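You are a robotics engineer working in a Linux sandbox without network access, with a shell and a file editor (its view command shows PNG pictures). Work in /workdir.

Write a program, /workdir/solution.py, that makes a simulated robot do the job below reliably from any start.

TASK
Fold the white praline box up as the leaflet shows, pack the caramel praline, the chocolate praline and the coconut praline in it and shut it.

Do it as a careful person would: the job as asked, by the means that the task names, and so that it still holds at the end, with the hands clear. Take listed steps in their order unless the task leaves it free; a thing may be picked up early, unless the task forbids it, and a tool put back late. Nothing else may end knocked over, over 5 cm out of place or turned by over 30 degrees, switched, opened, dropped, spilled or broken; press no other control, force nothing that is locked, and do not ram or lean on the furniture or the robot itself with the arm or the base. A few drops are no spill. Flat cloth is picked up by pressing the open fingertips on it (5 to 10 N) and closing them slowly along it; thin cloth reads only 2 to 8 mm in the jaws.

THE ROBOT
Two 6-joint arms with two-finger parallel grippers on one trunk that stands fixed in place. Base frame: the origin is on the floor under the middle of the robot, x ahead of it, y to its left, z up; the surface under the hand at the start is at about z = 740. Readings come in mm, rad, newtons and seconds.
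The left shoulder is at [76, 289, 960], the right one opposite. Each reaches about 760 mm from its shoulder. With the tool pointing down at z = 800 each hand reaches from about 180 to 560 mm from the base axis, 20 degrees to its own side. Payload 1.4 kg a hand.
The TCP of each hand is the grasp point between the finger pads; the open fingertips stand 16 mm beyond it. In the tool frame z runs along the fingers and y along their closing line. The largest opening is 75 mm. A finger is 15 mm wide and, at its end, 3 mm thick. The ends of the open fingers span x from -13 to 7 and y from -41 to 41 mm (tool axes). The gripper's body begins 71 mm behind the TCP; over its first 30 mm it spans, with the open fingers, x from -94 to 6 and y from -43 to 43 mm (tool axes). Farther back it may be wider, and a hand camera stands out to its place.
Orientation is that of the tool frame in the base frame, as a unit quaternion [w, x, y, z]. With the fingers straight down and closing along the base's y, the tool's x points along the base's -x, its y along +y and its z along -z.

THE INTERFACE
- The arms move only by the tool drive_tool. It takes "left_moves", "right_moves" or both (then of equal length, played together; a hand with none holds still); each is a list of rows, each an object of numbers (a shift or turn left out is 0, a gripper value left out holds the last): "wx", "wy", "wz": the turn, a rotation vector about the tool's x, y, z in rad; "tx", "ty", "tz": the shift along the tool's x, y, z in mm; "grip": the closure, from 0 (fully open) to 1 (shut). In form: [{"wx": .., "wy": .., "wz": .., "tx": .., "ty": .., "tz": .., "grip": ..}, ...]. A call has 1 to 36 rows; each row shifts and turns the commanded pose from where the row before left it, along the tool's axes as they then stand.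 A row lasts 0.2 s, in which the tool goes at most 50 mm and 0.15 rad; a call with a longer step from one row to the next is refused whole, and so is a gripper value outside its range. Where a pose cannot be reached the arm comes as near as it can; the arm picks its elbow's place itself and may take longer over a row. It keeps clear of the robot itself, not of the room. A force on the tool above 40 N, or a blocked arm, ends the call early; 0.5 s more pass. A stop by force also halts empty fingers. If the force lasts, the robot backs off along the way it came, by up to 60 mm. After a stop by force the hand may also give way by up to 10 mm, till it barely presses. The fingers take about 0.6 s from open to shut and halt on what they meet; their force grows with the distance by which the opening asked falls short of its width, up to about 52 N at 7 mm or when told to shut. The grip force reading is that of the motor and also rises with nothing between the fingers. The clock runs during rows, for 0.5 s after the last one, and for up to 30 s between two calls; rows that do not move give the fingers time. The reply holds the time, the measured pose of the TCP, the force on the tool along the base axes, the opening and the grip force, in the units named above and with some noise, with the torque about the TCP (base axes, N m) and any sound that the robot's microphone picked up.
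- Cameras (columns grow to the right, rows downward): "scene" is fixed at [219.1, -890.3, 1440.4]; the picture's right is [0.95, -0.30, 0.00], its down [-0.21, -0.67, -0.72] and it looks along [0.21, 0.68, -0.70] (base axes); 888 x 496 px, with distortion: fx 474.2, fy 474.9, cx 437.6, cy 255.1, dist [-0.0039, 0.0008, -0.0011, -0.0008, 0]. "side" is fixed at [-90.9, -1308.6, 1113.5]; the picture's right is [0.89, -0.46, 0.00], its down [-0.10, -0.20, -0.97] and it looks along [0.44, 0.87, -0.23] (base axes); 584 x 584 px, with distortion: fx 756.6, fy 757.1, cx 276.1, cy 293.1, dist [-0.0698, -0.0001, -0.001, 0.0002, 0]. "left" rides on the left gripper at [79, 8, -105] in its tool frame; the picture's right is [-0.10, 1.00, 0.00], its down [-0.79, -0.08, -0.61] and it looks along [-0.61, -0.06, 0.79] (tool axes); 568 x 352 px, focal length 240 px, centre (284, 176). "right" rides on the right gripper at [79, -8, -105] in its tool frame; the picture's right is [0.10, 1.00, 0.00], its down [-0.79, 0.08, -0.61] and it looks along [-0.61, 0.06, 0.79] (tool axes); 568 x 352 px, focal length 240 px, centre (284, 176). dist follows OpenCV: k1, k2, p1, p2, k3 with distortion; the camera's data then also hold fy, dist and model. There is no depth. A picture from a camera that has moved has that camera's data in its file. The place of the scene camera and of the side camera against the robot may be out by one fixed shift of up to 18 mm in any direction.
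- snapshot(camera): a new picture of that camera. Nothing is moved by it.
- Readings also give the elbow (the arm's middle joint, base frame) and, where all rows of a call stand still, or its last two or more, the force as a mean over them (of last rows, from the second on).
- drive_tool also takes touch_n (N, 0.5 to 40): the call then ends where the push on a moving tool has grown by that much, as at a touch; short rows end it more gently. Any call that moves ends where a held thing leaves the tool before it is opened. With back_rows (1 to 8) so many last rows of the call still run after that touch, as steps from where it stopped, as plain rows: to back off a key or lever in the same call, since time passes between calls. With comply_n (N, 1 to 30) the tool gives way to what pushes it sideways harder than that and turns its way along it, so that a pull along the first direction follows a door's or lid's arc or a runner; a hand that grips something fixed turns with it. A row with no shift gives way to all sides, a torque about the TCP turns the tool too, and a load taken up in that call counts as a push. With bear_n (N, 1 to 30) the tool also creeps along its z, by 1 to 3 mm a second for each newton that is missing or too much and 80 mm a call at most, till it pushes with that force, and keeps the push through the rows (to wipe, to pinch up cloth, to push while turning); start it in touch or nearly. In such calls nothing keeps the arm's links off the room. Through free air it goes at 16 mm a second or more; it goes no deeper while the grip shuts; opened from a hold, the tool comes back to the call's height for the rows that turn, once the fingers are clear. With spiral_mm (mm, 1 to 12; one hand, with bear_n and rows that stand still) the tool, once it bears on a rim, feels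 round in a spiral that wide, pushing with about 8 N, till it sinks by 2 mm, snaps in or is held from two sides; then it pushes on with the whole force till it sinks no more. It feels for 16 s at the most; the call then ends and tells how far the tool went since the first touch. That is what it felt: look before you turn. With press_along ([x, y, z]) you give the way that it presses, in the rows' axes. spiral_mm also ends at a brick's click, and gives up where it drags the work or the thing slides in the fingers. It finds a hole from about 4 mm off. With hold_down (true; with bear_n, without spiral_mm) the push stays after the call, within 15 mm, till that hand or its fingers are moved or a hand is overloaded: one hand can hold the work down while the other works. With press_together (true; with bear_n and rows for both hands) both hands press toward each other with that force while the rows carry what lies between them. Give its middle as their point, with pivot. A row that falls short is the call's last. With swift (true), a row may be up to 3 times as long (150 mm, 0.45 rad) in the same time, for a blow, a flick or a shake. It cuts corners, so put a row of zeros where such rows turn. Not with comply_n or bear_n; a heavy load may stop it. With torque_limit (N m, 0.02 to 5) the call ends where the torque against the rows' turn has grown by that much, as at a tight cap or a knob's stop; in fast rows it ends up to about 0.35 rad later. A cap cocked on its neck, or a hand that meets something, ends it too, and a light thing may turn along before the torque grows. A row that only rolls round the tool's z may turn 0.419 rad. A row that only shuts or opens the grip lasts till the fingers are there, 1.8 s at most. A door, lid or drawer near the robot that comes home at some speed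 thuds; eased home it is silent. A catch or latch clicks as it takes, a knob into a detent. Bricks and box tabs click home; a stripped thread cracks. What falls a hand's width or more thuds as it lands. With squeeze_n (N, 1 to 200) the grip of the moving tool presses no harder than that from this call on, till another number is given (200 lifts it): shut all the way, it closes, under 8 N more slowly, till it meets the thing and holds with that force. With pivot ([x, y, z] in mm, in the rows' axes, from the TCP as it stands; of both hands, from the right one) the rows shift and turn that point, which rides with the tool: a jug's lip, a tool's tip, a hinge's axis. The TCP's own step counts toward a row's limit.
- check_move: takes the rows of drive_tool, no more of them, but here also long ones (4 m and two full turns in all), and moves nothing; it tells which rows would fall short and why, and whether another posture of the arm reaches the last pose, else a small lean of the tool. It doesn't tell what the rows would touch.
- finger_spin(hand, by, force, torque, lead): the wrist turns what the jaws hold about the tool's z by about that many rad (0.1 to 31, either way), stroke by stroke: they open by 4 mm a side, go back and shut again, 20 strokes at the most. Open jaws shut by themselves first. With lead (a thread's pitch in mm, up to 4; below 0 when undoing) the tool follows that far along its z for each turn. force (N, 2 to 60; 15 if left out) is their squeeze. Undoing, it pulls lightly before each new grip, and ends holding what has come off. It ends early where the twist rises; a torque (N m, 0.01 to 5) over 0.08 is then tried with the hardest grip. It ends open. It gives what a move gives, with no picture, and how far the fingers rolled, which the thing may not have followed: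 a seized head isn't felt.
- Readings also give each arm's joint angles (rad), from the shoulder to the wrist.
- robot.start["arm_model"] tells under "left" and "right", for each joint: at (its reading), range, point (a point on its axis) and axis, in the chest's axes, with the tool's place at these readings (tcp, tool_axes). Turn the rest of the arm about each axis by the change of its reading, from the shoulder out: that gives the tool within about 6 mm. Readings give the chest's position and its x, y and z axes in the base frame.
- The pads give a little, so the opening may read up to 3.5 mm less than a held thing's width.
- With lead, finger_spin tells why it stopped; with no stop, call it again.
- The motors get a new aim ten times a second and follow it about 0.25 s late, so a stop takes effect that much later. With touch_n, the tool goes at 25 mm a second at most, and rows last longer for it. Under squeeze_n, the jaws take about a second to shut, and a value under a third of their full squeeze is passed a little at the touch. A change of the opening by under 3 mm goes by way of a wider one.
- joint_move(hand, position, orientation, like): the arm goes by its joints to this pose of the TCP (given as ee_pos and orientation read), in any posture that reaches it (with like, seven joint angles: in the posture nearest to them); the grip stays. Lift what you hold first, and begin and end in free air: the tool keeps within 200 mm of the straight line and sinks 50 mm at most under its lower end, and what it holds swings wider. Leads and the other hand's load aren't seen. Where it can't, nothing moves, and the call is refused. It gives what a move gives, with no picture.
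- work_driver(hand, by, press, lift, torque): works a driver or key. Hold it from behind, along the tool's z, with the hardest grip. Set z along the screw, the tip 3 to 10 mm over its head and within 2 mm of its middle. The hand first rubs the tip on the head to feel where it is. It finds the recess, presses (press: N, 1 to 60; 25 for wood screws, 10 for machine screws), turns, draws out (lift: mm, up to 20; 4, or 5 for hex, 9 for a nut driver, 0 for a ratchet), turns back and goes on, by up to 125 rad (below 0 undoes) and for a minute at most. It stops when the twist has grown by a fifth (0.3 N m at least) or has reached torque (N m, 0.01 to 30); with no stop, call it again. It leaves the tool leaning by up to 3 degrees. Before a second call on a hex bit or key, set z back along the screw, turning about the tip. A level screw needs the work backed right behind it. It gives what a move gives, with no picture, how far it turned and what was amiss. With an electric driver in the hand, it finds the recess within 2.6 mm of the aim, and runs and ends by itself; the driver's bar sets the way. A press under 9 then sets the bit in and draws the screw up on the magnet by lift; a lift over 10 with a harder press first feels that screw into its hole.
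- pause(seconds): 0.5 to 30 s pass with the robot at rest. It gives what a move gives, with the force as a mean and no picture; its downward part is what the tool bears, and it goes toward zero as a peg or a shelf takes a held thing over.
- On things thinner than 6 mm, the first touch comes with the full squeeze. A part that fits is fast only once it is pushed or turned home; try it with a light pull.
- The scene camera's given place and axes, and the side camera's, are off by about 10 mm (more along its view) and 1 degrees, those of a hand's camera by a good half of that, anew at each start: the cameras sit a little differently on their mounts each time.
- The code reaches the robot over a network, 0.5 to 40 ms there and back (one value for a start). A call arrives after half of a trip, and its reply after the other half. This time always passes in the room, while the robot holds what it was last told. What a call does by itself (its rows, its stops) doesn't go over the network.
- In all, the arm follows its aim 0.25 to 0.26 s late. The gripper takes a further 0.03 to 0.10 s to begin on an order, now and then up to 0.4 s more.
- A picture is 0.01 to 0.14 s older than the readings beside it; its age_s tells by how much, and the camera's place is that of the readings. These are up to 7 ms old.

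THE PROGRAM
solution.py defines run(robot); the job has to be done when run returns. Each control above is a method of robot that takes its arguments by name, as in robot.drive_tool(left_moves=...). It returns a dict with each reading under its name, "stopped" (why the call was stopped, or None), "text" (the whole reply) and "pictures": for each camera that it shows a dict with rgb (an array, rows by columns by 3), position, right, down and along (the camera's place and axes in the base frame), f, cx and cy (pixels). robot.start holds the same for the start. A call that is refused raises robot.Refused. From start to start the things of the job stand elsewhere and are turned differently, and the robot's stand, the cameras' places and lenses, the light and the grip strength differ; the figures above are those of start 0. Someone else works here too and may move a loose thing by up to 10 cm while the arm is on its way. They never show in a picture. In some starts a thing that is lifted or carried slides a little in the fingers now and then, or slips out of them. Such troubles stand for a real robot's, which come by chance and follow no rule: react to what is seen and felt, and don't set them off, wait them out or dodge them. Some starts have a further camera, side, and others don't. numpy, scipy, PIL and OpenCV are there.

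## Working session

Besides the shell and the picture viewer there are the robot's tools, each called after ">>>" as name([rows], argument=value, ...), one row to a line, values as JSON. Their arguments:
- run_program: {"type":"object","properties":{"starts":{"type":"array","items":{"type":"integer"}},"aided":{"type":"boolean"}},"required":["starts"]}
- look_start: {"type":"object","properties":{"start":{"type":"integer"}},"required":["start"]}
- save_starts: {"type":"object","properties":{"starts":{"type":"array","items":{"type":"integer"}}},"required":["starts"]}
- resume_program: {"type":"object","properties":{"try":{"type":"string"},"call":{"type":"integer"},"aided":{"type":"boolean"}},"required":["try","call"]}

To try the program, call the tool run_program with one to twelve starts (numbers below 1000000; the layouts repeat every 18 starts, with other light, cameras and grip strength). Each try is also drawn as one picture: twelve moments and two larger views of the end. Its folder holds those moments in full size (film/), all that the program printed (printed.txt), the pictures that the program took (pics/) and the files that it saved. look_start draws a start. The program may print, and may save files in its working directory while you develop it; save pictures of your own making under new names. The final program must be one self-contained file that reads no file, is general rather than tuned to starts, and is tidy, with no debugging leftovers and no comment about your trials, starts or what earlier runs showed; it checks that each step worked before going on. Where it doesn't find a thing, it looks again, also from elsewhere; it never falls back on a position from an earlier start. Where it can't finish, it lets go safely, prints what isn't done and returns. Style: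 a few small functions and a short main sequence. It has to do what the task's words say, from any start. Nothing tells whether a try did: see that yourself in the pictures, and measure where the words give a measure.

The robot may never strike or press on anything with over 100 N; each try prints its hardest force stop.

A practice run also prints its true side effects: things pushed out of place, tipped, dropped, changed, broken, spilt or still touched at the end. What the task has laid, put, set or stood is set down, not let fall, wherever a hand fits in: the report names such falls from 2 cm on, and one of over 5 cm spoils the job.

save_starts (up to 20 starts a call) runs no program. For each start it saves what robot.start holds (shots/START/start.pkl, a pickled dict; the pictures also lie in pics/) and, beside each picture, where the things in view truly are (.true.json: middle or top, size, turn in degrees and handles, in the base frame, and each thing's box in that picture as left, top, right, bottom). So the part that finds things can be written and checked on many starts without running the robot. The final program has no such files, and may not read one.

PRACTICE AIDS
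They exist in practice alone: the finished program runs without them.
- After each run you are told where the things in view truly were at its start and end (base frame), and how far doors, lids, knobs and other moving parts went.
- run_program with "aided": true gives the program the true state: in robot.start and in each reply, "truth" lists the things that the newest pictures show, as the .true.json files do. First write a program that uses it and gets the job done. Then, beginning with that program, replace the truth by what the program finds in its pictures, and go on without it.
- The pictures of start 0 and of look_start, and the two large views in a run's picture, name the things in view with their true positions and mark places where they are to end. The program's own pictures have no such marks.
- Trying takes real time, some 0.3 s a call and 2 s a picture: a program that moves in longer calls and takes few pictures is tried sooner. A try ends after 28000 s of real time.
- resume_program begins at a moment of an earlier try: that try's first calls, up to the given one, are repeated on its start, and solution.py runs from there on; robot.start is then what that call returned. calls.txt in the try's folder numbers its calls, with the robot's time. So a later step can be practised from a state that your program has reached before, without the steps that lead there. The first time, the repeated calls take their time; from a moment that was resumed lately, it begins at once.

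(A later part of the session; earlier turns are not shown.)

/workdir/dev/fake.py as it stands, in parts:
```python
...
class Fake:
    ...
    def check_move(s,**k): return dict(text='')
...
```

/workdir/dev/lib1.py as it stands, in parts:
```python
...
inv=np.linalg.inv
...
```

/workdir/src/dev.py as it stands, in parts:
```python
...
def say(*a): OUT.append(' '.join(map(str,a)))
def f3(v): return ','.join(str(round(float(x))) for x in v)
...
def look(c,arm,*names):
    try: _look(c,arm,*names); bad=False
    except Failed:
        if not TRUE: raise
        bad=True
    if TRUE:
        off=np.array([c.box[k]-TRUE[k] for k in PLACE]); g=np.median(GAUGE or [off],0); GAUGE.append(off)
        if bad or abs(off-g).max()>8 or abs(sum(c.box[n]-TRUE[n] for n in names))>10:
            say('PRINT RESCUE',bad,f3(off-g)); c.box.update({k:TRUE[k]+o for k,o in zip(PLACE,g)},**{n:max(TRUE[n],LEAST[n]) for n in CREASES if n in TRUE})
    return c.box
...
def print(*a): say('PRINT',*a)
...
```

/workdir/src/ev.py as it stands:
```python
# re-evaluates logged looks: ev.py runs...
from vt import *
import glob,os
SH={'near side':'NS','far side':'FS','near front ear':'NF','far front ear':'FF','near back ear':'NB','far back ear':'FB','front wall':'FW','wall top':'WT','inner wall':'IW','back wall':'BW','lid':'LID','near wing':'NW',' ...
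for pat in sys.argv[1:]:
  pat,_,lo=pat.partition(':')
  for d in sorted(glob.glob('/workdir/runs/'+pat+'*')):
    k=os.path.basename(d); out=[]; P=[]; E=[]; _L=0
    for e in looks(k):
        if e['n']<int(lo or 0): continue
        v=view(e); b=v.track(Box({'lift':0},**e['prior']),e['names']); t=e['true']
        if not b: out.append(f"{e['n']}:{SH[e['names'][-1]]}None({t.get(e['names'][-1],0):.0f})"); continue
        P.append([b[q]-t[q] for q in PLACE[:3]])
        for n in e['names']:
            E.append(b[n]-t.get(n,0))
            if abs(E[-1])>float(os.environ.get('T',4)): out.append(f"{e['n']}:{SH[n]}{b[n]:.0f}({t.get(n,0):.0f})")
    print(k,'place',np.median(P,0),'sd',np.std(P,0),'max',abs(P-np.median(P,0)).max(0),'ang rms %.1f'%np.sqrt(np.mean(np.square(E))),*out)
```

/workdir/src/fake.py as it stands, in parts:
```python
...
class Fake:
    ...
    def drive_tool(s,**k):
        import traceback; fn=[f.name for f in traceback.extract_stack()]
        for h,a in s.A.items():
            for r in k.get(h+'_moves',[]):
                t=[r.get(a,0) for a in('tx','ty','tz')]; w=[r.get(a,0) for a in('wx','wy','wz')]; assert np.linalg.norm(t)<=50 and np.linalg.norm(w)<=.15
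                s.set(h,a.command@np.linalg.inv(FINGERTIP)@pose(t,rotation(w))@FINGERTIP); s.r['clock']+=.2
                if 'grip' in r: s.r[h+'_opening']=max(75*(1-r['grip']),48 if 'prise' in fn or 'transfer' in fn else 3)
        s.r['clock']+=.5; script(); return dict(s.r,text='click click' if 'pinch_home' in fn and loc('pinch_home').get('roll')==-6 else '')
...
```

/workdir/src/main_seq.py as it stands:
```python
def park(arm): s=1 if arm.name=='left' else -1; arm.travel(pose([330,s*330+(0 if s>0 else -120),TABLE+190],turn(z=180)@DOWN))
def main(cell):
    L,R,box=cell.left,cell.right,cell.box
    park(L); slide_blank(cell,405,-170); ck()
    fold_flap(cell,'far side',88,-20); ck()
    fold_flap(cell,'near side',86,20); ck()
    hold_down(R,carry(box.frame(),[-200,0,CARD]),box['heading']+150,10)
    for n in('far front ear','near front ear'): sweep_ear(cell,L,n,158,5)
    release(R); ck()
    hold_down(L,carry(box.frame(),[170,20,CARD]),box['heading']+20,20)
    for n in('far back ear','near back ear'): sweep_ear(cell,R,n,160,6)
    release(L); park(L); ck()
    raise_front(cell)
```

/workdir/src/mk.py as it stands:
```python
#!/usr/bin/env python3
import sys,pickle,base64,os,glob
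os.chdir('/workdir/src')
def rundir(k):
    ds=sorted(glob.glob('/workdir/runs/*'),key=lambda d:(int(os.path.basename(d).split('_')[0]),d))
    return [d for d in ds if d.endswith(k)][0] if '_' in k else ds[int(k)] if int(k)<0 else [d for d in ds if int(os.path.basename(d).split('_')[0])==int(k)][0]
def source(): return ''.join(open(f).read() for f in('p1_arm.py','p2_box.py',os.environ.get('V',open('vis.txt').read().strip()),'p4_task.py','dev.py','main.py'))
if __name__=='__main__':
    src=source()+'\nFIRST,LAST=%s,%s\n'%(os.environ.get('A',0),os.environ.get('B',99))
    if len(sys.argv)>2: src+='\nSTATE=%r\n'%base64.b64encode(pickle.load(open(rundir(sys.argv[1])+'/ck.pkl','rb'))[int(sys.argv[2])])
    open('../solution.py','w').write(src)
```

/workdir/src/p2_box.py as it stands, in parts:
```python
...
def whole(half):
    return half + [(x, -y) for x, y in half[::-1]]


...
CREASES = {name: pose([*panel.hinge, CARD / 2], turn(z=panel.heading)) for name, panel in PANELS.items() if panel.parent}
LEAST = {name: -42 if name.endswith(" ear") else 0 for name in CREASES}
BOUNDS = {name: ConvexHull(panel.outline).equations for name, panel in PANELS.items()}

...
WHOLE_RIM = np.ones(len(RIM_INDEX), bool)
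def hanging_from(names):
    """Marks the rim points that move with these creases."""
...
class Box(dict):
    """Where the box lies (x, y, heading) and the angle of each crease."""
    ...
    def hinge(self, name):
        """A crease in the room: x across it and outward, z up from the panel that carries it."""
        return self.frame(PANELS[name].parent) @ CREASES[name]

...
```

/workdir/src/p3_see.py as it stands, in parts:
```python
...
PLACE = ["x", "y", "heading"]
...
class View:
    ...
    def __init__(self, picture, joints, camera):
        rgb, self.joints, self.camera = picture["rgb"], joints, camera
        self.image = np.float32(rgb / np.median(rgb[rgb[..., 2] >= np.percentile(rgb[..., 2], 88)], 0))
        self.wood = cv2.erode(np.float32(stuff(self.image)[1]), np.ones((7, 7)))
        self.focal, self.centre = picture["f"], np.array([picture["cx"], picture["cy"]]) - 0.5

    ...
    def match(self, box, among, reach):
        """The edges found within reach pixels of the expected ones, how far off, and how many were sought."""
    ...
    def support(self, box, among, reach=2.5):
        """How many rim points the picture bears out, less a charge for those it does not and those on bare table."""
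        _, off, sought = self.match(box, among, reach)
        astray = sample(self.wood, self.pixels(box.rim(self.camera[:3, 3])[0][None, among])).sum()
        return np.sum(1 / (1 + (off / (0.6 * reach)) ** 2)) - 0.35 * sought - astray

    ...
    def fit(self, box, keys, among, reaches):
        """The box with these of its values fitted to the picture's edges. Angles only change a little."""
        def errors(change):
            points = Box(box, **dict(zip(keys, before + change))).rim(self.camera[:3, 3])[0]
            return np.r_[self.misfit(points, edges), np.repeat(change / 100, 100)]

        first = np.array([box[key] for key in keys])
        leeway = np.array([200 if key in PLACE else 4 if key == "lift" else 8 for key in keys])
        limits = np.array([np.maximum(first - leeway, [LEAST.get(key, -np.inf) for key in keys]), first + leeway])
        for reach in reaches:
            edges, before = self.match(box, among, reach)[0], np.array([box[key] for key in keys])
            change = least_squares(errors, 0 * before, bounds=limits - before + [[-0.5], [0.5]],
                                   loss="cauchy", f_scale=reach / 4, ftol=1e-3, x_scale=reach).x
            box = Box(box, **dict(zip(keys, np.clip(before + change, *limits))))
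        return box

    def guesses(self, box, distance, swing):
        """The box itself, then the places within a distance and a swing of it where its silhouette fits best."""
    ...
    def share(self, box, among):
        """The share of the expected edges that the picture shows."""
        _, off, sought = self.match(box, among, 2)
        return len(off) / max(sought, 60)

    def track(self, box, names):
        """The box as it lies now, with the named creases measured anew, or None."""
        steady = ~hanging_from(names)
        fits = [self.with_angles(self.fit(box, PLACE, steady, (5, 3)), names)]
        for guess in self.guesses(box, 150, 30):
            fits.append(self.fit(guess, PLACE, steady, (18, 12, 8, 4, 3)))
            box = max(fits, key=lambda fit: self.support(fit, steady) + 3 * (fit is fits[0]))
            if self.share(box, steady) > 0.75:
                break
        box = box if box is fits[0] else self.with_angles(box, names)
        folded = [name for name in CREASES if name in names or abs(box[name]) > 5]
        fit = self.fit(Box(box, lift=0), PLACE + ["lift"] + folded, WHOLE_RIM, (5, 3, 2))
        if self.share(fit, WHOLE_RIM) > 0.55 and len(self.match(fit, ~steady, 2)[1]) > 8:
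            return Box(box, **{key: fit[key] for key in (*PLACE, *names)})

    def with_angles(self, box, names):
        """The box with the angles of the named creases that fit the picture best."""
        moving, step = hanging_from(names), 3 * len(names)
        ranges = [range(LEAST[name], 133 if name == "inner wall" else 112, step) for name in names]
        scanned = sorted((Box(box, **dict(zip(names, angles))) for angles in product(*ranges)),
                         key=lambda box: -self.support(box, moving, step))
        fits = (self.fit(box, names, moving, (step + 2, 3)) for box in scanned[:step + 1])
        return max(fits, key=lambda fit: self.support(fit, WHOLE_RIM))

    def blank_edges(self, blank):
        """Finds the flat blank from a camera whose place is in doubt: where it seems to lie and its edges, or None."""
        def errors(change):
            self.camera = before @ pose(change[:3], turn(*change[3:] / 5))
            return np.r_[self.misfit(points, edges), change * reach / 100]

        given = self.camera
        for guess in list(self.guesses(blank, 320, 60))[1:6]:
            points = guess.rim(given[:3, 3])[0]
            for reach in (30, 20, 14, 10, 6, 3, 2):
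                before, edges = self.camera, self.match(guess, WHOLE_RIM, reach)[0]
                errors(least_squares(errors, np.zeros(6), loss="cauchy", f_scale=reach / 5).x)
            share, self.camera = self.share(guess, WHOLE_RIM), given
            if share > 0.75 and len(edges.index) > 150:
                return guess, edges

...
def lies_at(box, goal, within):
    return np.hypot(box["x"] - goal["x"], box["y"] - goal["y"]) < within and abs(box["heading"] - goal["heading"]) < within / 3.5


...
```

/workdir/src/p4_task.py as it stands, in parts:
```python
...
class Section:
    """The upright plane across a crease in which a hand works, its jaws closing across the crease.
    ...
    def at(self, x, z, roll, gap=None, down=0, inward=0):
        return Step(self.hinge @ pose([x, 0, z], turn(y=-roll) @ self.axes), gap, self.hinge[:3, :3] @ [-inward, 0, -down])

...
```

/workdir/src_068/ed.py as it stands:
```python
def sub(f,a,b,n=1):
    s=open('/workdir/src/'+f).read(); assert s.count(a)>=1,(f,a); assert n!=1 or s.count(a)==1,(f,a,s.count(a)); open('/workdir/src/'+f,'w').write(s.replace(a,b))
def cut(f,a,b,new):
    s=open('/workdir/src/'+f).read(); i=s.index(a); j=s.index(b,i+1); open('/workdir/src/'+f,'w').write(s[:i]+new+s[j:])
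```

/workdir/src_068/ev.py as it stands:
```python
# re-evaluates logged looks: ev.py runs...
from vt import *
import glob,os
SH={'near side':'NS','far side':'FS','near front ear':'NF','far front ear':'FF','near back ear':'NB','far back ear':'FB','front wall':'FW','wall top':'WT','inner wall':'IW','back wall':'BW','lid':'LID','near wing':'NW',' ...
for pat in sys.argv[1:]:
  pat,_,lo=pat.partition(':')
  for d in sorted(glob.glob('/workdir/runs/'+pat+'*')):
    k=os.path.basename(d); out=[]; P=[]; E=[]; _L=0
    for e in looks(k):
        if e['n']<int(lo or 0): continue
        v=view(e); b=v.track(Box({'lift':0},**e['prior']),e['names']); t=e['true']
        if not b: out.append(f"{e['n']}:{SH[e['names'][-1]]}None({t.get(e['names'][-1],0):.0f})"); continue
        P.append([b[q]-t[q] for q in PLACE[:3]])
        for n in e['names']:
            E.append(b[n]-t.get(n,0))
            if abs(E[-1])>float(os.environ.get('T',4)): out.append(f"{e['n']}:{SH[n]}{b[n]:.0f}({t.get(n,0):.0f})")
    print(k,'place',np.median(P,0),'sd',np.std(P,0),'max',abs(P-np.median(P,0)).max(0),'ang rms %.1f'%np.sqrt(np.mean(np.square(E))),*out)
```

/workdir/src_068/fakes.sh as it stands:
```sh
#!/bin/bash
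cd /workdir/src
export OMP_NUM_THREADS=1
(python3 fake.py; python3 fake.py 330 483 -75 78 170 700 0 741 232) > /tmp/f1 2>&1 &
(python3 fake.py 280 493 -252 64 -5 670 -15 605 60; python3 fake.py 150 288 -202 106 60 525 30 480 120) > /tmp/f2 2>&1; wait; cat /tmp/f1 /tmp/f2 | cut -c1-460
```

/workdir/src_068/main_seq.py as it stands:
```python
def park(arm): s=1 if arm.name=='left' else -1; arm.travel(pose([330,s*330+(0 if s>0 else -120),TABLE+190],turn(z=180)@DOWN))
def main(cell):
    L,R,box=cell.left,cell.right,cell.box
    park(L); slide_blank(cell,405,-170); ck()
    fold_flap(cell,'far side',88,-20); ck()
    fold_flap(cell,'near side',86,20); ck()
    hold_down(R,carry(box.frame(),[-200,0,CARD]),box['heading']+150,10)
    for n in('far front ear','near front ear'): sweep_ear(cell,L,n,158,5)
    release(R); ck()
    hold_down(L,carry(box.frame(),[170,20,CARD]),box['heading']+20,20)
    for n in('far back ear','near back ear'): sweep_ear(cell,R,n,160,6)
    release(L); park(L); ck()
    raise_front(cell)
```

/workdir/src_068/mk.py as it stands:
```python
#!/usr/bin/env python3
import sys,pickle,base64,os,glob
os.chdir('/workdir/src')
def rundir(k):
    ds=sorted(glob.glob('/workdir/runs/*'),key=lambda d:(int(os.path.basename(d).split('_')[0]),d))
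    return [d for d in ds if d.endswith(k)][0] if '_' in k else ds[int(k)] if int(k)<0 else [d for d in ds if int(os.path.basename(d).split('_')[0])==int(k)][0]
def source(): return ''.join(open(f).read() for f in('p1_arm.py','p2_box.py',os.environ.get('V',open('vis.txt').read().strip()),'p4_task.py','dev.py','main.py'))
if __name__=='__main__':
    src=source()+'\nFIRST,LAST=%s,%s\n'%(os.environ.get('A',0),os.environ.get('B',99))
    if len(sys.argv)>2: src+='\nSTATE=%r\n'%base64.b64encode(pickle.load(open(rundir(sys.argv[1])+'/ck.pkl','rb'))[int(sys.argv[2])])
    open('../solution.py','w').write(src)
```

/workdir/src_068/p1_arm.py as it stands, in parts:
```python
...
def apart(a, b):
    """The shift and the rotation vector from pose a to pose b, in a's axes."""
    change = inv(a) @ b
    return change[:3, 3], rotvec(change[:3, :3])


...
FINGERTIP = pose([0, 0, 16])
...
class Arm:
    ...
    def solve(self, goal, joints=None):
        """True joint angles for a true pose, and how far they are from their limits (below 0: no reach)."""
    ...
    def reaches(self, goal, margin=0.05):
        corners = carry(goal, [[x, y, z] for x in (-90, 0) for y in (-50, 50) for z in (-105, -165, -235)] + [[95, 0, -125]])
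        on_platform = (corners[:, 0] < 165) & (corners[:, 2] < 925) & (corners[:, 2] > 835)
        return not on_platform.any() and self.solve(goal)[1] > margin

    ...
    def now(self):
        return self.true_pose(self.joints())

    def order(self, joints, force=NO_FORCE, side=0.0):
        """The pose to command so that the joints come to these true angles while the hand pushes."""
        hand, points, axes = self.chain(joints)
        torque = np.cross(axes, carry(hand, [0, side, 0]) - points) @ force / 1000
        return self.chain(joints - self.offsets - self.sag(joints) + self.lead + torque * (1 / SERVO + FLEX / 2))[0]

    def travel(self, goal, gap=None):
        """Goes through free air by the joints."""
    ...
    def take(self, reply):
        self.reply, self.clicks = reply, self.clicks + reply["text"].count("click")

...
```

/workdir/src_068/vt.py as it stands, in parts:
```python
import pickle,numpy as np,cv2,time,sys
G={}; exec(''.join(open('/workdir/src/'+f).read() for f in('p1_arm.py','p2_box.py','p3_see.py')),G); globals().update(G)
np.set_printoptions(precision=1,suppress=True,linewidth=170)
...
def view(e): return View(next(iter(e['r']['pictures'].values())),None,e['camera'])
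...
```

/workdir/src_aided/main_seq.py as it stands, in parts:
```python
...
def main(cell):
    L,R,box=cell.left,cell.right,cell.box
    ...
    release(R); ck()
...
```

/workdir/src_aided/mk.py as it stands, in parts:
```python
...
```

View /workdir/view/a.png

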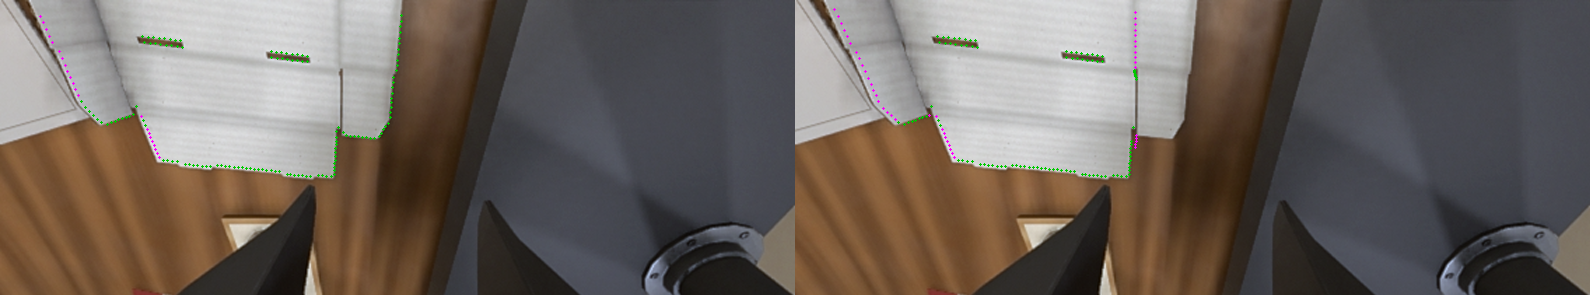

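```bash
cd /workdir/src; cp main.py main_seq.py; cat > main.py <<'E'
def main(cell):
    a=cell.right; cell.left.park(); R=a.robot.r
    for y in(-200,-130,-380):
      for outer in(-1,1):
        b=Box(dict.fromkeys(CREASES,0.),x=450,y=y,heading=90); s=Section(b.hinge('near side'),outer)
        if not a.reaches(s.at(25,60,-4).pose): continue
        a.travel(s.at(25,60,-4).pose,50); out=[]
        for nm,args,side in(('prise',(25,0,-4,None,21,4.5),-outer*25),('p0',(25,0,-4,None,21,0),-outer*25),('take',(32,45,-16),0),('take2',(3,12,-16,None,6),0),('take3',(44,75,-16),0)):
            for x in range(430,330,-4):
                st=Section(Box(b,x=x).hinge('near side'),outer).at(*args); C=a.order(a.solve(st.pose)[0],st.force,side); sh,tw=apart(a.command@inv(FINGERTIP),C@inv(FINGERTIP))
                t=R.check_move(right_moves=[dict(zip(("tx","ty","tz","wx","wy","wz"),np.r_[sh,tw].tolist()))])['text']
                if 'body' in t: break
            out.append(f"{nm}:{x}{'r' if a.reaches(st.pose) else ''}")
        say('PRINT',y,outer,*out)
    b=Box(dict.fromkeys(CREASES,0.),x=420,y=-200,heading=90); s=Section(b.hinge('near side'),1); a.travel(s.at(25,30,-4).pose); say('PRINT',f3(a.now()[:3,3]))
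    for d in(1,-1):
        v=a.command[:3,:3].T@[-20*d,0,0]; a.take(R.drive_tool(right_moves=[dict(zip(('tx','ty','tz'),v.tolist()))]*6)); say('PRINT',f3(a.now()[:3,3]),a.reply['stopped'],[l for l in a.reply['text'].split('\n') if 'reach' in l])
E
./mk.py; cp main_seq.py main.py
```

```text
(no output)
```

>>> run_program(starts=[3], aided=true)

```text
start 3: the program ran to its end; ended at 22 s after 524 calls; force stops 0; side effects: none; picture: runs/071_start3/film.png
truly, at the start (base frame, mm): white praline box middle [288.0, -202.0, 741.0], turned -164.0 degrees; caramel praline middle [338.0, 266.0, 758.0], turned 6.0 degrees; white praline box inside top [289.0, -203.0, 743.0], turned -164.0 degrees; chocolate praline middle [346.0, 187.0, 758.0], turned 46.0 degrees; coconut praline middle [355.0, 107.0, 758.0], turned 86.0 degrees; white praline box front wall middle [253.0, -80.0, 741.0], turned to -0.0 degrees (shut 90.0, open 0.0); white praline box left front ear middle [369.0, -45.0, 741.0], turned to -0.0 degrees (shut 90.0, open 0.0); white praline box wall top middle [245.0, -53.0, 741.0], turned to -0.0 degrees (shut 90.0, open 0.0); white praline box inner wall middle [237.0, -26.0, 741.0], turned to 0.0 degrees (shut 90.0, open 0.0); white praline box left side middle [405.0, -167.0, 741.0], turned to 0.0 degrees (shut 90.0, open 0.0); praline board middle [346.0, 187.0, 745.0], turned -174.0 degrees; white praline box right side middle [172.0, -236.0, 741.0], turned to 0.0 degrees (shut 90.0, open 0.0); white praline box back wall middle [324.0, -323.0, 741.0], turned to -0.0 degrees (shut 90.0, open 0.0); white praline box left back ear middle [440.0, -289.0, 741.0], turned to 0.0 degrees (shut 90.0, open 0.0); white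 praline box right back ear middle [207.0, -357.0, 741.0], turned to 0.0 degrees (shut 90.0, open 0.0); praline box leaflet middle [649.0, -212.0, 873.0], turned -77.0 degrees
truly, at the end (base frame, mm): white praline box middle [288.0, -202.0, 741.0], turned -164.0 degrees; caramel praline middle [338.0, 266.0, 758.0], turned 6.0 degrees; white praline box inside top [289.0, -203.0, 743.0], turned -164.0 degrees; chocolate praline middle [346.0, 187.0, 758.0], turned 46.0 degrees; coconut praline middle [355.0, 107.0, 758.0], turned 86.0 degrees; white praline box left side middle [405.0, -167.0, 741.0], turned to 0.0 degrees (shut 90.0, open 0.0); white praline box back wall middle [324.0, -323.0, 741.0], turned to -0.0 degrees (shut 90.0, open 0.0); white praline box front wall middle [253.0, -80.0, 741.0], turned to -0.0 degrees (shut 90.0, open 0.0); white praline box left back ear middle [440.0, -289.0, 741.0], turned to 0.0 degrees (shut 90.0, open 0.0); white praline box left front ear middle [369.0, -45.0, 741.0], turned to -0.0 degrees (shut 90.0, open 0.0); white praline box wall top middle [245.0, -53.0, 741.0], turned to -0.0 degrees (shut 90.0, open 0.0); white praline box right side middle [172.0, -236.0, 741.0], turned to 0.0 degrees (shut 90.0, open 0.0); white praline box inner wall middle [237.0, -26.0, 741.0], turned to 0.0 degrees (shut 90.0, open 0.0); white praline box right back ear middle [207.0, -357.0, 741.0], turned to 0.0 degrees (shut 90.0, open 0.0); white praline box right front ear middle [136.0, -113.0, 741.0], turned to -0.0 degrees (shut 90.0, open 0.0); white praline box lid middle [358.0, -440.0, 741.0], turned to 0.0 degrees (shut 90.0, open 0.0)
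truly, parts that move: white praline box front wall turns from 90 (shut) to 0 (open) degrees: -0 at the start, -0 to -0 on the way, -0 at the end; white praline box left front ear turns from 90 (shut) to 0 (open) degrees: -0 at the start, -0 to -0 on the way, -0 at the end; white praline box wall top turns from 90 (shut) to 0 (open) degrees: -0 at the start, -0 to -0 on the way, -0 at the end; white praline box inner wall turns from 90 (shut) to 0 (open) degrees: 0 at the start, 0 to 0 on the way, 0 at the end; white praline box left side turns from 90 (shut) to 0 (open) degrees: 0 at the start, 0 to 0 on the way, 0 at the end; white praline box right side turns from 90 (shut) to 0 (open) degrees: 0 at the start, 0 to 0 on the way, 0 at the end; white praline box back wall turns from 90 (shut) to 0 (open) degrees: -0 at the start, -0 to -0 on the way, -0 at the end; white praline box left back ear turns from 90 (shut) to 0 (open) degrees: 0 at the start, 0 to 0 on the way, 0 at the end
```

```bash
cd /workdir/src; grep -E 'PRINT|EXC' ../runs/071*/out.txt; python3 - <<'E'
from vt import *
e=at('070_start3',298); v=view(e); b=Box(e['prior']); names=e['names']; steady=~hanging_from(names); print({k:round(x,1) for k,x in b.items() if x},[round(e['true'][k],1) for k in PLACE+['far side']])
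for g in [v.fit(b,PLACE,steady,(5,3))]+[v.fit(g,PLACE,steady,(18,12,8,4,3)) for g in list(v.guesses(b,150,30))[:4]]:
    w=v.with_angles(g,names); print(np.array([g[k] for k in PLACE]),v.support(g,steady).round(),round(v.share(g,steady),2),w[names[0]],v.support(w,WHOLE_RIM).round())
E
```

```text
PRINT -200 -1 prise:350r p0:378r take:358 take2:342 take3:354
PRINT -200 1 prise:338 p0:362r take:358 take2:338 take3:354
PRINT -130 1 prise:338 p0:358r take:358 take2:334 take3:354
PRINT -380 -1 prise:338 p0:362r take:358 take2:338 take3:354
PRINT -380 1 prise:346 p0:374r take:358 take2:342 take3:350
PRINT 298,-200,770
PRINT 220,-200,770 None ["right hand out of reach, approached as far as the arm can: row 5 (row 5: the arm would meet the robot's body; short by 15.0 mm and 0.0 rad)"]
PRINT 335,-200,770 None []
{'far side': np.float64(80.9), 'x': np.float64(387.3), 'y': np.float64(-199.1), 'heading': np.float64(89.9)} [np.float64(372.0), np.float64(-196.5), 90.0, 78.6]
[ 391.  -197.1   90. ] 49.0 0.87 75.22974798063811 49.0
[ 391.  -197.1   90. ] 49.0 0.87 75.26392233174936 49.0
[ 391.  -197.1   90. ] 49.0 0.87 75.26261206964665 49.0
[ 389.3 -208.3   71.6] -19.0 0.22 81.0 -26.0
[ 421.9 -186.6  122.2] -51.0 0.19 81.0 -51.0
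```

```bash
cd /workdir/src; cat > e1.py <<'E'
from ed import *
cut('p3_see.py','    def track(self','    def blank_edges','''    def track(self, box, names):
        """The box as it lies now, with the named creases measured anew, or None."""
        steady, places = ~hanging_from(names), []
        for guess in self.guesses(box, 150, 30):
            places.append(self.fit(guess, PLACE, steady, (18, 12, 8, 4, 3)))
            if self.share(places[-1], steady) > 0.7:
                break
        place = max(places, key=lambda place: self.support(place, steady))
        places = [place] if lies_at(place, box, 3) or self.share(place, steady) > 0.85 else [place, box]
        fit = max((fit for place in places for fit in self.foldings(place, names)), key=lambda fit: self.support(fit, WHOLE_RIM))
        if self.share(fit, WHOLE_RIM) > 0.6 and len(self.match(fit, ~steady, 2)[1]) > 8:
            return Box(box, **{key: fit[key] for key in (*PLACE, *names)})

    def foldings(self, box, names):
        """The box with those angles of the named creases that are likeliest in the picture, each fitted as a whole."""
        moving, step = hanging_from(names), 3 * len(names)
        loose = PLACE + ["lift"] + [name for name in CREASES if name in names or abs(box[name]) > 5]
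        ranges = [range(LEAST[name], 133 if name == "inner wall" else 112, step) for name in names]
        scanned = sorted((Box(box, lift=0, **dict(zip(names, angles))) for angles in product(*ranges)),
                         key=lambda box: -self.support(box, moving, step + 2))
        for _ in range(2 + len(names)):
            yield self.fit(self.fit(scanned[0], names, moving, (step + 3,)), loose, WHOLE_RIM, (6, 3, 2))
            scanned = [box for box in scanned if any(abs(box[name] - scanned[0][name]) > 15 for name in names)]

''')
sub('p3_see.py','np.ones((7, 7)))\n        self.focal','np.ones((9, 9)))\n        self.focal')
E
python3 e1.py; export OMP_NUM_THREADS=1; (time python3 ev.py 070; python3 syn.py 3 8 13 11) > /tmp/s0 2>&1 & time python3 ev.py 068; wait; cat /tmp/s0
```

```text
068_start0 place [1.7 3.  0. ] sd [1.  0.9 0.3] max [2.4 2.4 0.7] ang rms 6.5 189:NS109(78) 268:NFNone(87) 278:NFNone(87) 288:NFNone(87)
068_start2 place [5.4 3.3 0.1] sd [1.1 1.4 0.3] max [2.5 3.3 0.8] ang rms 2.3 250:NFNone(87) 260:NF94(87) 270:NFNone(87) 280:NF94(87)
068_start4 place [ 1.2 -4.5 -1. ] sd [1.8 3.2 0.4] max [ 7.  16.9  0.8] ang rms 1.6 239:NB-6(-0) 261:FS74(80)
068_start6 place [ 4.4 -5.7 -0.7] sd [1.4 1.  0.3] max [2.9 3.  0.7] ang rms 1.8 179:NS74(79) 248:NFNone(-1) 258:NFNone(-1) 268:NFNone(-1) 278:NFNone(-1)
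070_start0 place [-0.8  2.6  0.1] sd [0.6 0.7 0.2] max [1.  1.1 0.5] ang rms 0.0
070_start3 place [15.3 -2.  -0.3] sd [0.8 1.  0.3] max [2.3 2.1 0.8] ang rms 1.4 94:FS14(10)
070_start4 place [-0.3 -3.3 -1.3] sd [1.4 1.1 0.3] max [3.5 1.7 0.5] ang rms 1.4
070_start6 place [ 2.8 -6.1 -0.8] sd [0.5 0.9 0.4] max [0.8 1.5 0.6] ang rms 0.1

real	0m23.685s
user	0m23.174s
sys	0m0.127s
{'FW': 48, 'IW': 22}  (0, 0):[0 0][-3 -1  0]v2 6s  (0, 20):[ 5 10][2 3 0]v2 6s  (49, 22):[50 20][-3  0  0]v2 6s  (25, 30):[28 25][-2 -2  0]v2 6s
{'BW': 26, 'LID': 5}  (0, 0):[1 0][ 1 -1  0]v2 7s  (26, 5):[22 10][1 2 0]v1 3s  (45, 40):[42 43][ 0 -2  0]v2 7s  (88, 84):[86 86][-2 -2  0]v2 11s  (90, 90):[98 81][-1 -3  0]v2 7s
{'NW': 78}  30:[31][1 3 0]v2 2s  78:[78][-2  2  0]v1 1s  86:[86][-1  2  0]v1 1s  97:[97][-1  0  0]v2 2s
real	1m34.385s
user	3m0.959s
sys	0m1.256s
```

```bash
cd /workdir/src; cat > e1.py <<'E'
from ed import *
cut('p2_box.py','LEAST =','BOUNDS =','''LIMITS = {name: (-42, 115) if name.endswith(" ear") else (0, 135 if name == "inner wall" else 109 if "wing" in name else 97)
          for name in CREASES}
''')
sub('p3_see.py','''        limits = np.array([np.maximum(first - leeway, [LEAST.get(key, -np.inf) for key in keys]), first + leeway])
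''','''        limits = np.clip([first - leeway, first + leeway], *np.transpose([LIMITS.get(key, (-9999, 9999)) for key in keys]))
''')
sub('p3_see.py','range(LEAST[name], 133 if name == "inner wall" else 112, step)','range(*LIMITS[name], step)')
sub('dev.py','max(TRUE[n],LEAST[n])','np.clip(TRUE[n],*LIMITS[n])')
E
python3 e1.py; export OMP_NUM_THREADS=1; python3 ev.py 068_start0;  ./mk.py; ./fakes.sh | cut -c1-120
```

```text
068_start0 place [1.5 3.  0. ] sd [1.  0.9 0.3] max [2.2 2.4 0.7] ang rms 1.2 268:NFNone(87) 278:NFNone(87) 288:NFNone(87)
BEND 11 48;BEND 12 48;BEND 10 48;BEND 18 45;BEND 11 7;== ck 573 end t=921 cpu 10;clearance [(23, ['twist_ear', 'move'], 
BEND 11 48;BEND 10 39;BEND 10 48;BEND 17 39;BEND 10 7;== ck 642 end t=1014 cpu 20;clearance [(23, ['twist_ear', 'move'],
BEND 11 48;BEND 12 48;BEND 10 48;BEND 17 45;BEND 10 7;== ck 573 end t=917 cpu 11;clearance [(18, ['twist_ear', 'move'], 
BEND 10 48;BEND 19 48;BEND 10 48;BEND 17 48;BEND 12 7;== ck 618 end t=971 cpu 8;clearance [(26, ['twist_ear', 'move'], [
```

>>> run_program(starts=[0,3,4,6], aided=true)

```text
start 0: the program ran to its end; ended at 1453 s after 777 calls; force stops 0; side effects: none; picture: runs/072_start0/film.png
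truly, at the start (base frame, mm): white praline box middle [493.0, -252.0, 741.0], turned 154.0 degrees; caramel praline middle [463.0, 53.0, 758.0], turned -160.0 degrees; white praline box inside top [493.0, -253.0, 743.0], turned 154.0 degrees; chocolate praline middle [436.0, 128.0, 758.0], turned -120.0 degrees; coconut praline middle [408.0, 203.0, 758.0], turned -80.0 degrees; praline board middle [436.0, 128.0, 745.0], turned 20.0 degrees; white praline box right front ear middle [440.0, -84.0, 741.0], turned to -0.0 degrees (shut 90.0, open 0.0); white praline box right side middle [384.0, -199.0, 741.0], turned to 0.0 degrees (shut 90.0, open 0.0); white praline box right back ear middle [329.0, -313.0, 741.0], turned to 0.0 degrees (shut 90.0, open 0.0); white praline box inner wall middle [573.0, -87.0, 741.0], turned to 0.0 degrees (shut 90.0, open 0.0); white praline box wall top middle [561.0, -112.0, 741.0], turned to -0.0 degrees (shut 90.0, open 0.0); white praline box front wall middle [549.0, -138.0, 741.0], turned to -0.0 degrees (shut 90.0, open 0.0); white praline box back wall middle [438.0, -366.0, 741.0], turned to -0.0 degrees (shut 90.0, open 0.0); white praline box right lid wing middle [283.0, -430.0, 741.0], turned to 0.0 degrees (shut 90.0, open 0.0); white praline box lid middle [385.0, -475.0, 741.0], turned to 0.0 degrees (shut 90.0, open 0.0); white praline box left side middle [603.0, -305.0, 741.0], turned to 0.0 degrees (shut 90.0, open 0.0)
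truly, at the end (base frame, mm): white praline box middle [411.0, -133.0, 742.0], turned -175.0 degrees; caramel praline middle [463.0, 53.0, 758.0], turned -160.0 degrees; white praline box inside top [411.0, -135.0, 743.0], turned -175.0 degrees; chocolate praline middle [436.0, 128.0, 758.0], turned -120.0 degrees; coconut praline middle [408.0, 203.0, 758.0], turned -80.0 degrees; white praline box left lid wing middle [524.0, -376.0, 761.0], turned to 91.3 degrees (shut 90.0, open 0.0); white praline box lid middle [432.0, -381.0, 741.0], turned to 0.0 degrees (shut 90.0, open 0.0); white praline box left back ear middle [494.0, -227.0, 772.0], turned to 84.8 degrees (shut 90.0, open 0.0); white praline box back wall middle [422.0, -259.0, 741.0], turned to -0.0 degrees (shut 90.0, open 0.0); white praline box lid flap middle [442.0, -497.0, 742.0], turned to 0.4 degrees (shut 90.0, open 0.0); white praline box right lid wing middle [341.0, -392.0, 761.0], turned to 89.6 degrees (shut 90.0, open 0.0); white praline box right back ear middle [338.0, -240.0, 776.0], turned to 86.4 degrees (shut 90.0, open 0.0); praline board middle [436.0, 128.0, 745.0], turned 20.0 degrees; white praline box left side middle [512.0, -125.0, 766.0], turned to 78.6 degrees (shut 90.0, open 0.0); praline box leaflet middle [789.0, -171.0, 873.0], turned -82.0 degrees; white praline box right side middle [305.0, -142.0, 764.0], turned to 64.9 degrees (shut 90.0, open 0.0)
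truly, parts that move: white praline box right front ear turns from 90 (shut) to 0 (open) degrees: -0 at the start, -6.8 to 154.6 on the way, 91.5 at the end; white praline box right side turns from 90 (shut) to 0 (open) degrees: 0 at the start, 0 to 139 on the way, 64.9 at the end; white praline box right back ear turns from 90 (shut) to 0 (open) degrees: 0 at the start, -6.8 to 150 on the way, 86.4 at the end; white praline box inner wall turns from 90 (shut) to 0 (open) degrees: 0 at the start, -0.1 to 61.8 on the way, 34.3 at the end; white praline box wall top turns from 90 (shut) to 0 (open) degrees: -0 at the start, -0.3 to 19.2 on the way, 7.4 at the end; white praline box front wall turns from 90 (shut) to 0 (open) degrees: -0 at the start, -1.9 to 110.7 on the way, 63.8 at the end; white praline box back wall turns from 90 (shut) to 0 (open) degrees: -0 at the start, -0.5 to 0.4 on the way, -0 at the end; white praline box right lid wing turns from 90 (shut) to 0 (open) degrees: 0 at the start, 0 to 150.4 on the way, 89.6 at the end

start 3: the program ran to its end; ended at 925 s after 552 calls; force stops 1, the hardest at 40 N; side effects: none; picture: runs/072_start3/film.png
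truly, at the start (base frame, mm): white praline box middle [288.0, -202.0, 741.0], turned -164.0 degrees; caramel praline middle [338.0, 266.0, 758.0], turned 6.0 degrees; white praline box inside top [289.0, -203.0, 743.0], turned -164.0 degrees; chocolate praline middle [346.0, 187.0, 758.0], turned 46.0 degrees; coconut praline middle [355.0, 107.0, 758.0], turned 86.0 degrees; white praline box front wall middle [253.0, -80.0, 741.0], turned to -0.0 degrees (shut 90.0, open 0.0); white praline box left front ear middle [369.0, -45.0, 741.0], turned to -0.0 degrees (shut 90.0, open 0.0); white praline box wall top middle [245.0, -53.0, 741.0], turned to -0.0 degrees (shut 90.0, open 0.0); white praline box inner wall middle [237.0, -26.0, 741.0], turned to 0.0 degrees (shut 90.0, open 0.0); white praline box left side middle [405.0, -167.0, 741.0], turned to 0.0 degrees (shut 90.0, open 0.0); praline board middle [346.0, 187.0, 745.0], turned -174.0 degrees; white praline box right side middle [172.0, -236.0, 741.0], turned to 0.0 degrees (shut 90.0, open 0.0); white praline box back wall middle [324.0, -323.0, 741.0], turned to -0.0 degrees (shut 90.0, open 0.0); white praline box left back ear middle [440.0, -289.0, 741.0], turned to 0.0 degrees (shut 90.0, open 0.0); white praline box right back ear middle [207.0, -357.0, 741.0], turned to 0.0 degrees (shut 90.0, open 0.0); praline box leaflet middle [649.0, -212.0, 873.0], turned -77.0 degrees
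truly, at the end (base frame, mm): white praline box middle [386.0, -129.0, 742.0], turned -179.0 degrees; caramel praline middle [338.0, 266.0, 758.0], turned 6.0 degrees; white praline box inside top [386.0, -131.0, 743.0], turned -179.0 degrees; chocolate praline middle [346.0, 187.0, 758.0], turned 46.0 degrees; coconut praline middle [355.0, 107.0, 758.0], turned 86.0 degrees; white praline box left lid wing middle [504.0, -378.0, 742.0], turned to 0.2 degrees (shut 90.0, open 0.0); praline board middle [346.0, 187.0, 745.0], turned -174.0 degrees; white praline box left back ear middle [458.0, -233.0, 767.0], turned to 75.0 degrees (shut 90.0, open 0.0); praline box leaflet middle [673.0, -194.0, 873.0], turned -70.0 degrees; white praline box lid middle [392.0, -377.0, 741.0], turned to 0.0 degrees (shut 90.0, open 0.0); white praline box lid flap middle [395.0, -494.0, 742.0], turned to 0.3 degrees (shut 90.0, open 0.0); white praline box back wall middle [389.0, -256.0, 742.0], turned to -0.0 degrees (shut 90.0, open 0.0); red napkin middle [551.0, 310.0, 753.0], its own corners [[619.0, 294.0, 741.0], [626.0, 374.0, 751.0], [450.0, 289.0, 741.0], [558.0, 210.0, 742.0]], 35% lying open; white praline box left side middle [483.0, -127.0, 767.0], turned to 89.5 degrees (shut 90.0, open 0.0); white praline box right back ear middle [319.0, -238.0, 767.0], turned to 71.5 degrees (shut 90.0, open 0.0); white praline box right lid wing middle [281.0, -384.0, 742.0], turned to 0.1 degrees (shut 90.0, open 0.0)
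truly, parts that move: white praline box front wall turns from 90 (shut) to 0 (open) degrees: -0 at the start, -1.1 to 110.6 on the way, 89.5 at the end; white praline box left front ear turns from 90 (shut) to 0 (open) degrees: -0 at the start, -5.9 to 171.3 on the way, 89.8 at the end; white praline box wall top turns from 90 (shut) to 0 (open) degrees: -0 at the start, -2.5 to 137.7 on the way, 91.4 at the end; white praline box inner wall turns from 90 (shut) to 0 (open) degrees: 0 at the start, -15.2 to 125.3 on the way, 87.8 at the end; white praline box left side turns from 90 (shut) to 0 (open) degrees: 0 at the start, 0 to 138.5 on the way, 89.5 at the end; white praline box right side turns from 90 (shut) to 0 (open) degrees: 0 at the start, 0 to 138.3 on the way, 89.5 at the end; white praline box back wall turns from 90 (shut) to 0 (open) degrees: -0 at the start, -2.6 to 1.1 on the way, -0 at the end; white praline box left back ear turns from 90 (shut) to 0 (open) degrees: 0 at the start, -6 to 135.4 on the way, 75 at the end

start 4: the program ran to its end; ended at 1315 s after 775 calls; force stops 0; side effects: none; picture: runs/072_start4/film.png
truly, at the start (base frame, mm): white praline box middle [483.0, -75.0, 741.0], turned 168.0 degrees; caramel praline middle [741.0, 232.0, 758.0], turned -86.0 degrees; white praline box inside top [483.0, -76.0, 743.0], turned 168.0 degrees; chocolate praline middle [662.0, 227.0, 758.0], turned -46.0 degrees; coconut praline middle [582.0, 222.0, 758.0], turned -6.0 degrees; white praline box right side middle [364.0, -49.0, 741.0], turned to 0.0 degrees (shut 90.0, open 0.0); white praline box right back ear middle [338.0, -172.0, 741.0], turned to 0.0 degrees (shut 90.0, open 0.0); white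 praline box right front ear middle [391.0, 76.0, 741.0], turned to -0.0 degrees (shut 90.0, open 0.0); white praline box inner wall middle [522.0, 104.0, 741.0], turned to 0.0 degrees (shut 90.0, open 0.0); white praline box wall top middle [516.0, 77.0, 741.0], turned to -0.0 degrees (shut 90.0, open 0.0); white praline box back wall middle [456.0, -198.0, 741.0], turned to -0.0 degrees (shut 90.0, open 0.0); white praline box front wall middle [510.0, 49.0, 741.0], turned to -0.0 degrees (shut 90.0, open 0.0); white praline box right lid wing middle [321.0, -297.0, 741.0], turned to 0.0 degrees (shut 90.0, open 0.0); white praline box lid middle [431.0, -317.0, 741.0], turned to -0.0 degrees (shut 90.0, open 0.0); praline board middle [662.0, 227.0, 745.0], turned 94.0 degrees; white praline box left side middle [602.0, -100.0, 741.0], turned to 0.0 degrees (shut 90.0, open 0.0)
truly, at the end (base frame, mm): white praline box middle [333.0, -240.0, 741.0], turned -172.0 degrees; caramel praline middle [352.0, -45.0, 748.0], turned 115.0 degrees; white praline box inside top [333.0, -241.0, 743.0], turned -172.0 degrees; chocolate praline middle [662.0, 227.0, 758.0], turned -46.0 degrees; coconut praline middle [582.0, 221.0, 758.0], turned -7.0 degrees; white praline box inner wall middle [318.0, -134.0, 814.0], turned to 35.1 degrees (shut 90.0, open 0.0); white praline box right lid wing middle [277.0, -502.0, 761.0], turned to 91.2 degrees (shut 90.0, open 0.0); white praline box wall top middle [316.0, -119.0, 791.0], turned to 25.1 degrees (shut 90.0, open 0.0); white praline box right back ear middle [272.0, -349.0, 772.0], turned to 86.4 degrees (shut 90.0, open 0.0); white praline box lid middle [367.0, -485.0, 741.0], turned to -0.0 degrees (shut 90.0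, open 0.0); white praline box left front ear middle [391.0, -134.0, 772.0], turned to 93.0 degrees (shut 90.0, open 0.0); white praline box back wall middle [350.0, -365.0, 741.0], turned to 0.0 degrees (shut 90.0, open 0.0); white praline box left lid wing middle [460.0, -476.0, 761.0], turned to 85.4 degrees (shut 90.0, open 0.0); white praline box front wall middle [317.0, -129.0, 765.0], turned to 66.4 degrees (shut 90.0, open 0.0); white praline box left back ear middle [420.0, -328.0, 771.0], turned to 86.2 degrees (shut 90.0, open 0.0); white praline box lid flap middle [383.0, -593.0, 758.0], turned to 53.1 degrees (shut 90.0, open 0.0)
truly, parts that move: white praline box right side turns from 90 (shut) to 0 (open) degrees: 0 at the start, 0 to 134.4 on the way, 76.9 at the end; white praline box right back ear turns from 90 (shut) to 0 (open) degrees: 0 at the start, -0.3 to 150.1 on the way, 86.4 at the end; white praline box right front ear turns from 90 (shut) to 0 (open) degrees: -0 at the start, -1.1 to 160.3 on the way, 93 at the end; white praline box inner wall turns from 90 (shut) to 0 (open) degrees: 0 at the start, 0 to 69.8 on the way, 35.1 at the end; white praline box wall top turns from 90 (shut) to 0 (open) degrees: -0 at the start, -0.3 to 53 on the way, 25.1 at the end; white praline box back wall turns from 90 (shut) to 0 (open) degrees: -0 at the start, -0.5 to 0.5 on the way, 0 at the end; white praline box front wall turns from 90 (shut) to 0 (open) degrees: -0 at the start, -2.1 to 116.1 on the way, 66.4 at the end; white praline box right lid wing turns from 90 (shut) to 0 (open) degrees: 0 at the start, 0 to 152.6 on the way, 91.2 at the end

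start 6: the program ran to its end; ended at 105 s after 86 calls; force stops 0; side effects: none; picture: runs/072_start6/film.png
truly, at the start (base frame, mm): white praline box middle [424.0, -199.0, 741.0], turned 153.0 degrees; caramel praline middle [424.0, 173.0, 758.0], turned -51.0 degrees; white praline box inside top [423.0, -200.0, 743.0], turned 153.0 degrees; chocolate praline middle [362.0, 123.0, 758.0], turned -11.0 degrees; coconut praline middle [300.0, 72.0, 758.0], turned 29.0 degrees; praline board middle [362.0, 123.0, 745.0], turned 129.0 degrees; white praline box right side middle [316.0, -143.0, 741.0], turned to 0.0 degrees (shut 90.0, open 0.0); white praline box right back ear middle [258.0, -255.0, 741.0], turned to 0.0 degrees (shut 90.0, open 0.0); white praline box right front ear middle [375.0, -30.0, 741.0], turned to -0.0 degrees (shut 90.0, open 0.0); white praline box back wall middle [365.0, -311.0, 741.0], turned to -0.0 degrees (shut 90.0, open 0.0); white praline box front wall middle [482.0, -86.0, 741.0], turned to -0.0 degrees (shut 90.0, open 0.0); white praline box wall top middle [495.0, -61.0, 741.0], turned to -0.0 degrees (shut 90.0, open 0.0); white praline box right lid wing middle [209.0, -371.0, 741.0], turned to 0.0 degrees (shut 90.0, open 0.0); white praline box inner wall middle [508.0, -36.0, 741.0], turned to 0.0 degrees (shut 90.0, open 0.0); white praline box left side middle [532.0, -255.0, 741.0], turned to 0.0 degrees (shut 90.0, open 0.0); white praline box lid middle [310.0, -419.0, 741.0], turned to -0.0 degrees (shut 90.0, open 0.0)
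truly, at the end (base frame, mm): white praline box middle [398.0, -240.0, 742.0], turned 179.0 degrees; caramel praline middle [424.0, 173.0, 758.0], turned -51.0 degrees; white praline box inside top [398.0, -242.0, 743.0], turned 179.0 degrees; chocolate praline middle [362.0, 123.0, 758.0], turned -11.0 degrees; coconut praline middle [300.0, 72.0, 758.0], turned 29.0 degrees; white praline box left front ear middle [522.0, -115.0, 742.0], turned to 0.2 degrees (shut 90.0, open 0.0); white praline box left side middle [520.0, -242.0, 742.0], turned to 0.3 degrees (shut 90.0, open 0.0); praline box leaflet middle [738.0, -223.0, 873.0], turned -84.0 degrees; white praline box front wall middle [400.0, -114.0, 742.0], turned to 0.0 degrees (shut 90.0, open 0.0); white praline box wall top middle [401.0, -85.0, 742.0], turned to -0.0 degrees (shut 90.0, open 0.0); white praline box inner wall middle [401.0, -57.0, 742.0], turned to -0.0 degrees (shut 90.0, open 0.0); praline board middle [362.0, 123.0, 745.0], turned 129.0 degrees; white praline box left back ear middle [518.0, -368.0, 742.0], turned to 0.5 degrees (shut 90.0, open 0.0); white praline box right front ear middle [286.0, -111.0, 759.0], turned to 0.0 degrees (shut 90.0, open 0.0); white praline box right side middle [284.0, -239.0, 760.0], turned to 45.9 degrees (shut 90.0, open 0.0); white praline box back wall middle [397.0, -367.0, 742.0], turned to -0.0 degrees (shut 90.0, open 0.0)
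truly, parts that move: white praline box right side turns from 90 (shut) to 0 (open) degrees: 0 at the start, 0 to 89.8 on the way, 45.9 at the end; white praline box right back ear turns from 90 (shut) to 0 (open) degrees: 0 at the start, 0 to 0.1 on the way, 0.1 at the end; white praline box right front ear turns from 90 (shut) to 0 (open) degrees: -0 at the start, -0 to -0 on the way, 0 at the end; white praline box back wall turns from 90 (shut) to 0 (open) degrees: -0 at the start, -0 to 0.4 on the way, -0 at the end; white praline box front wall turns from 90 (shut) to 0 (open) degrees: -0 at the start, -0 to 0.3 on the way, 0 at the end; white praline box wall top turns from 90 (shut) to 0 (open) degrees: -0 at the start, -0 to -0 on the way, -0 at the end; white praline box right lid wing turns from 90 (shut) to 0 (open) degrees: 0 at the start, 0 to 0 on the way, 0 at the end; white praline box inner wall turns from 90 (shut) to 0 (open) degrees: 0 at the start, 0 to 0 on the way, -0 at the end
```

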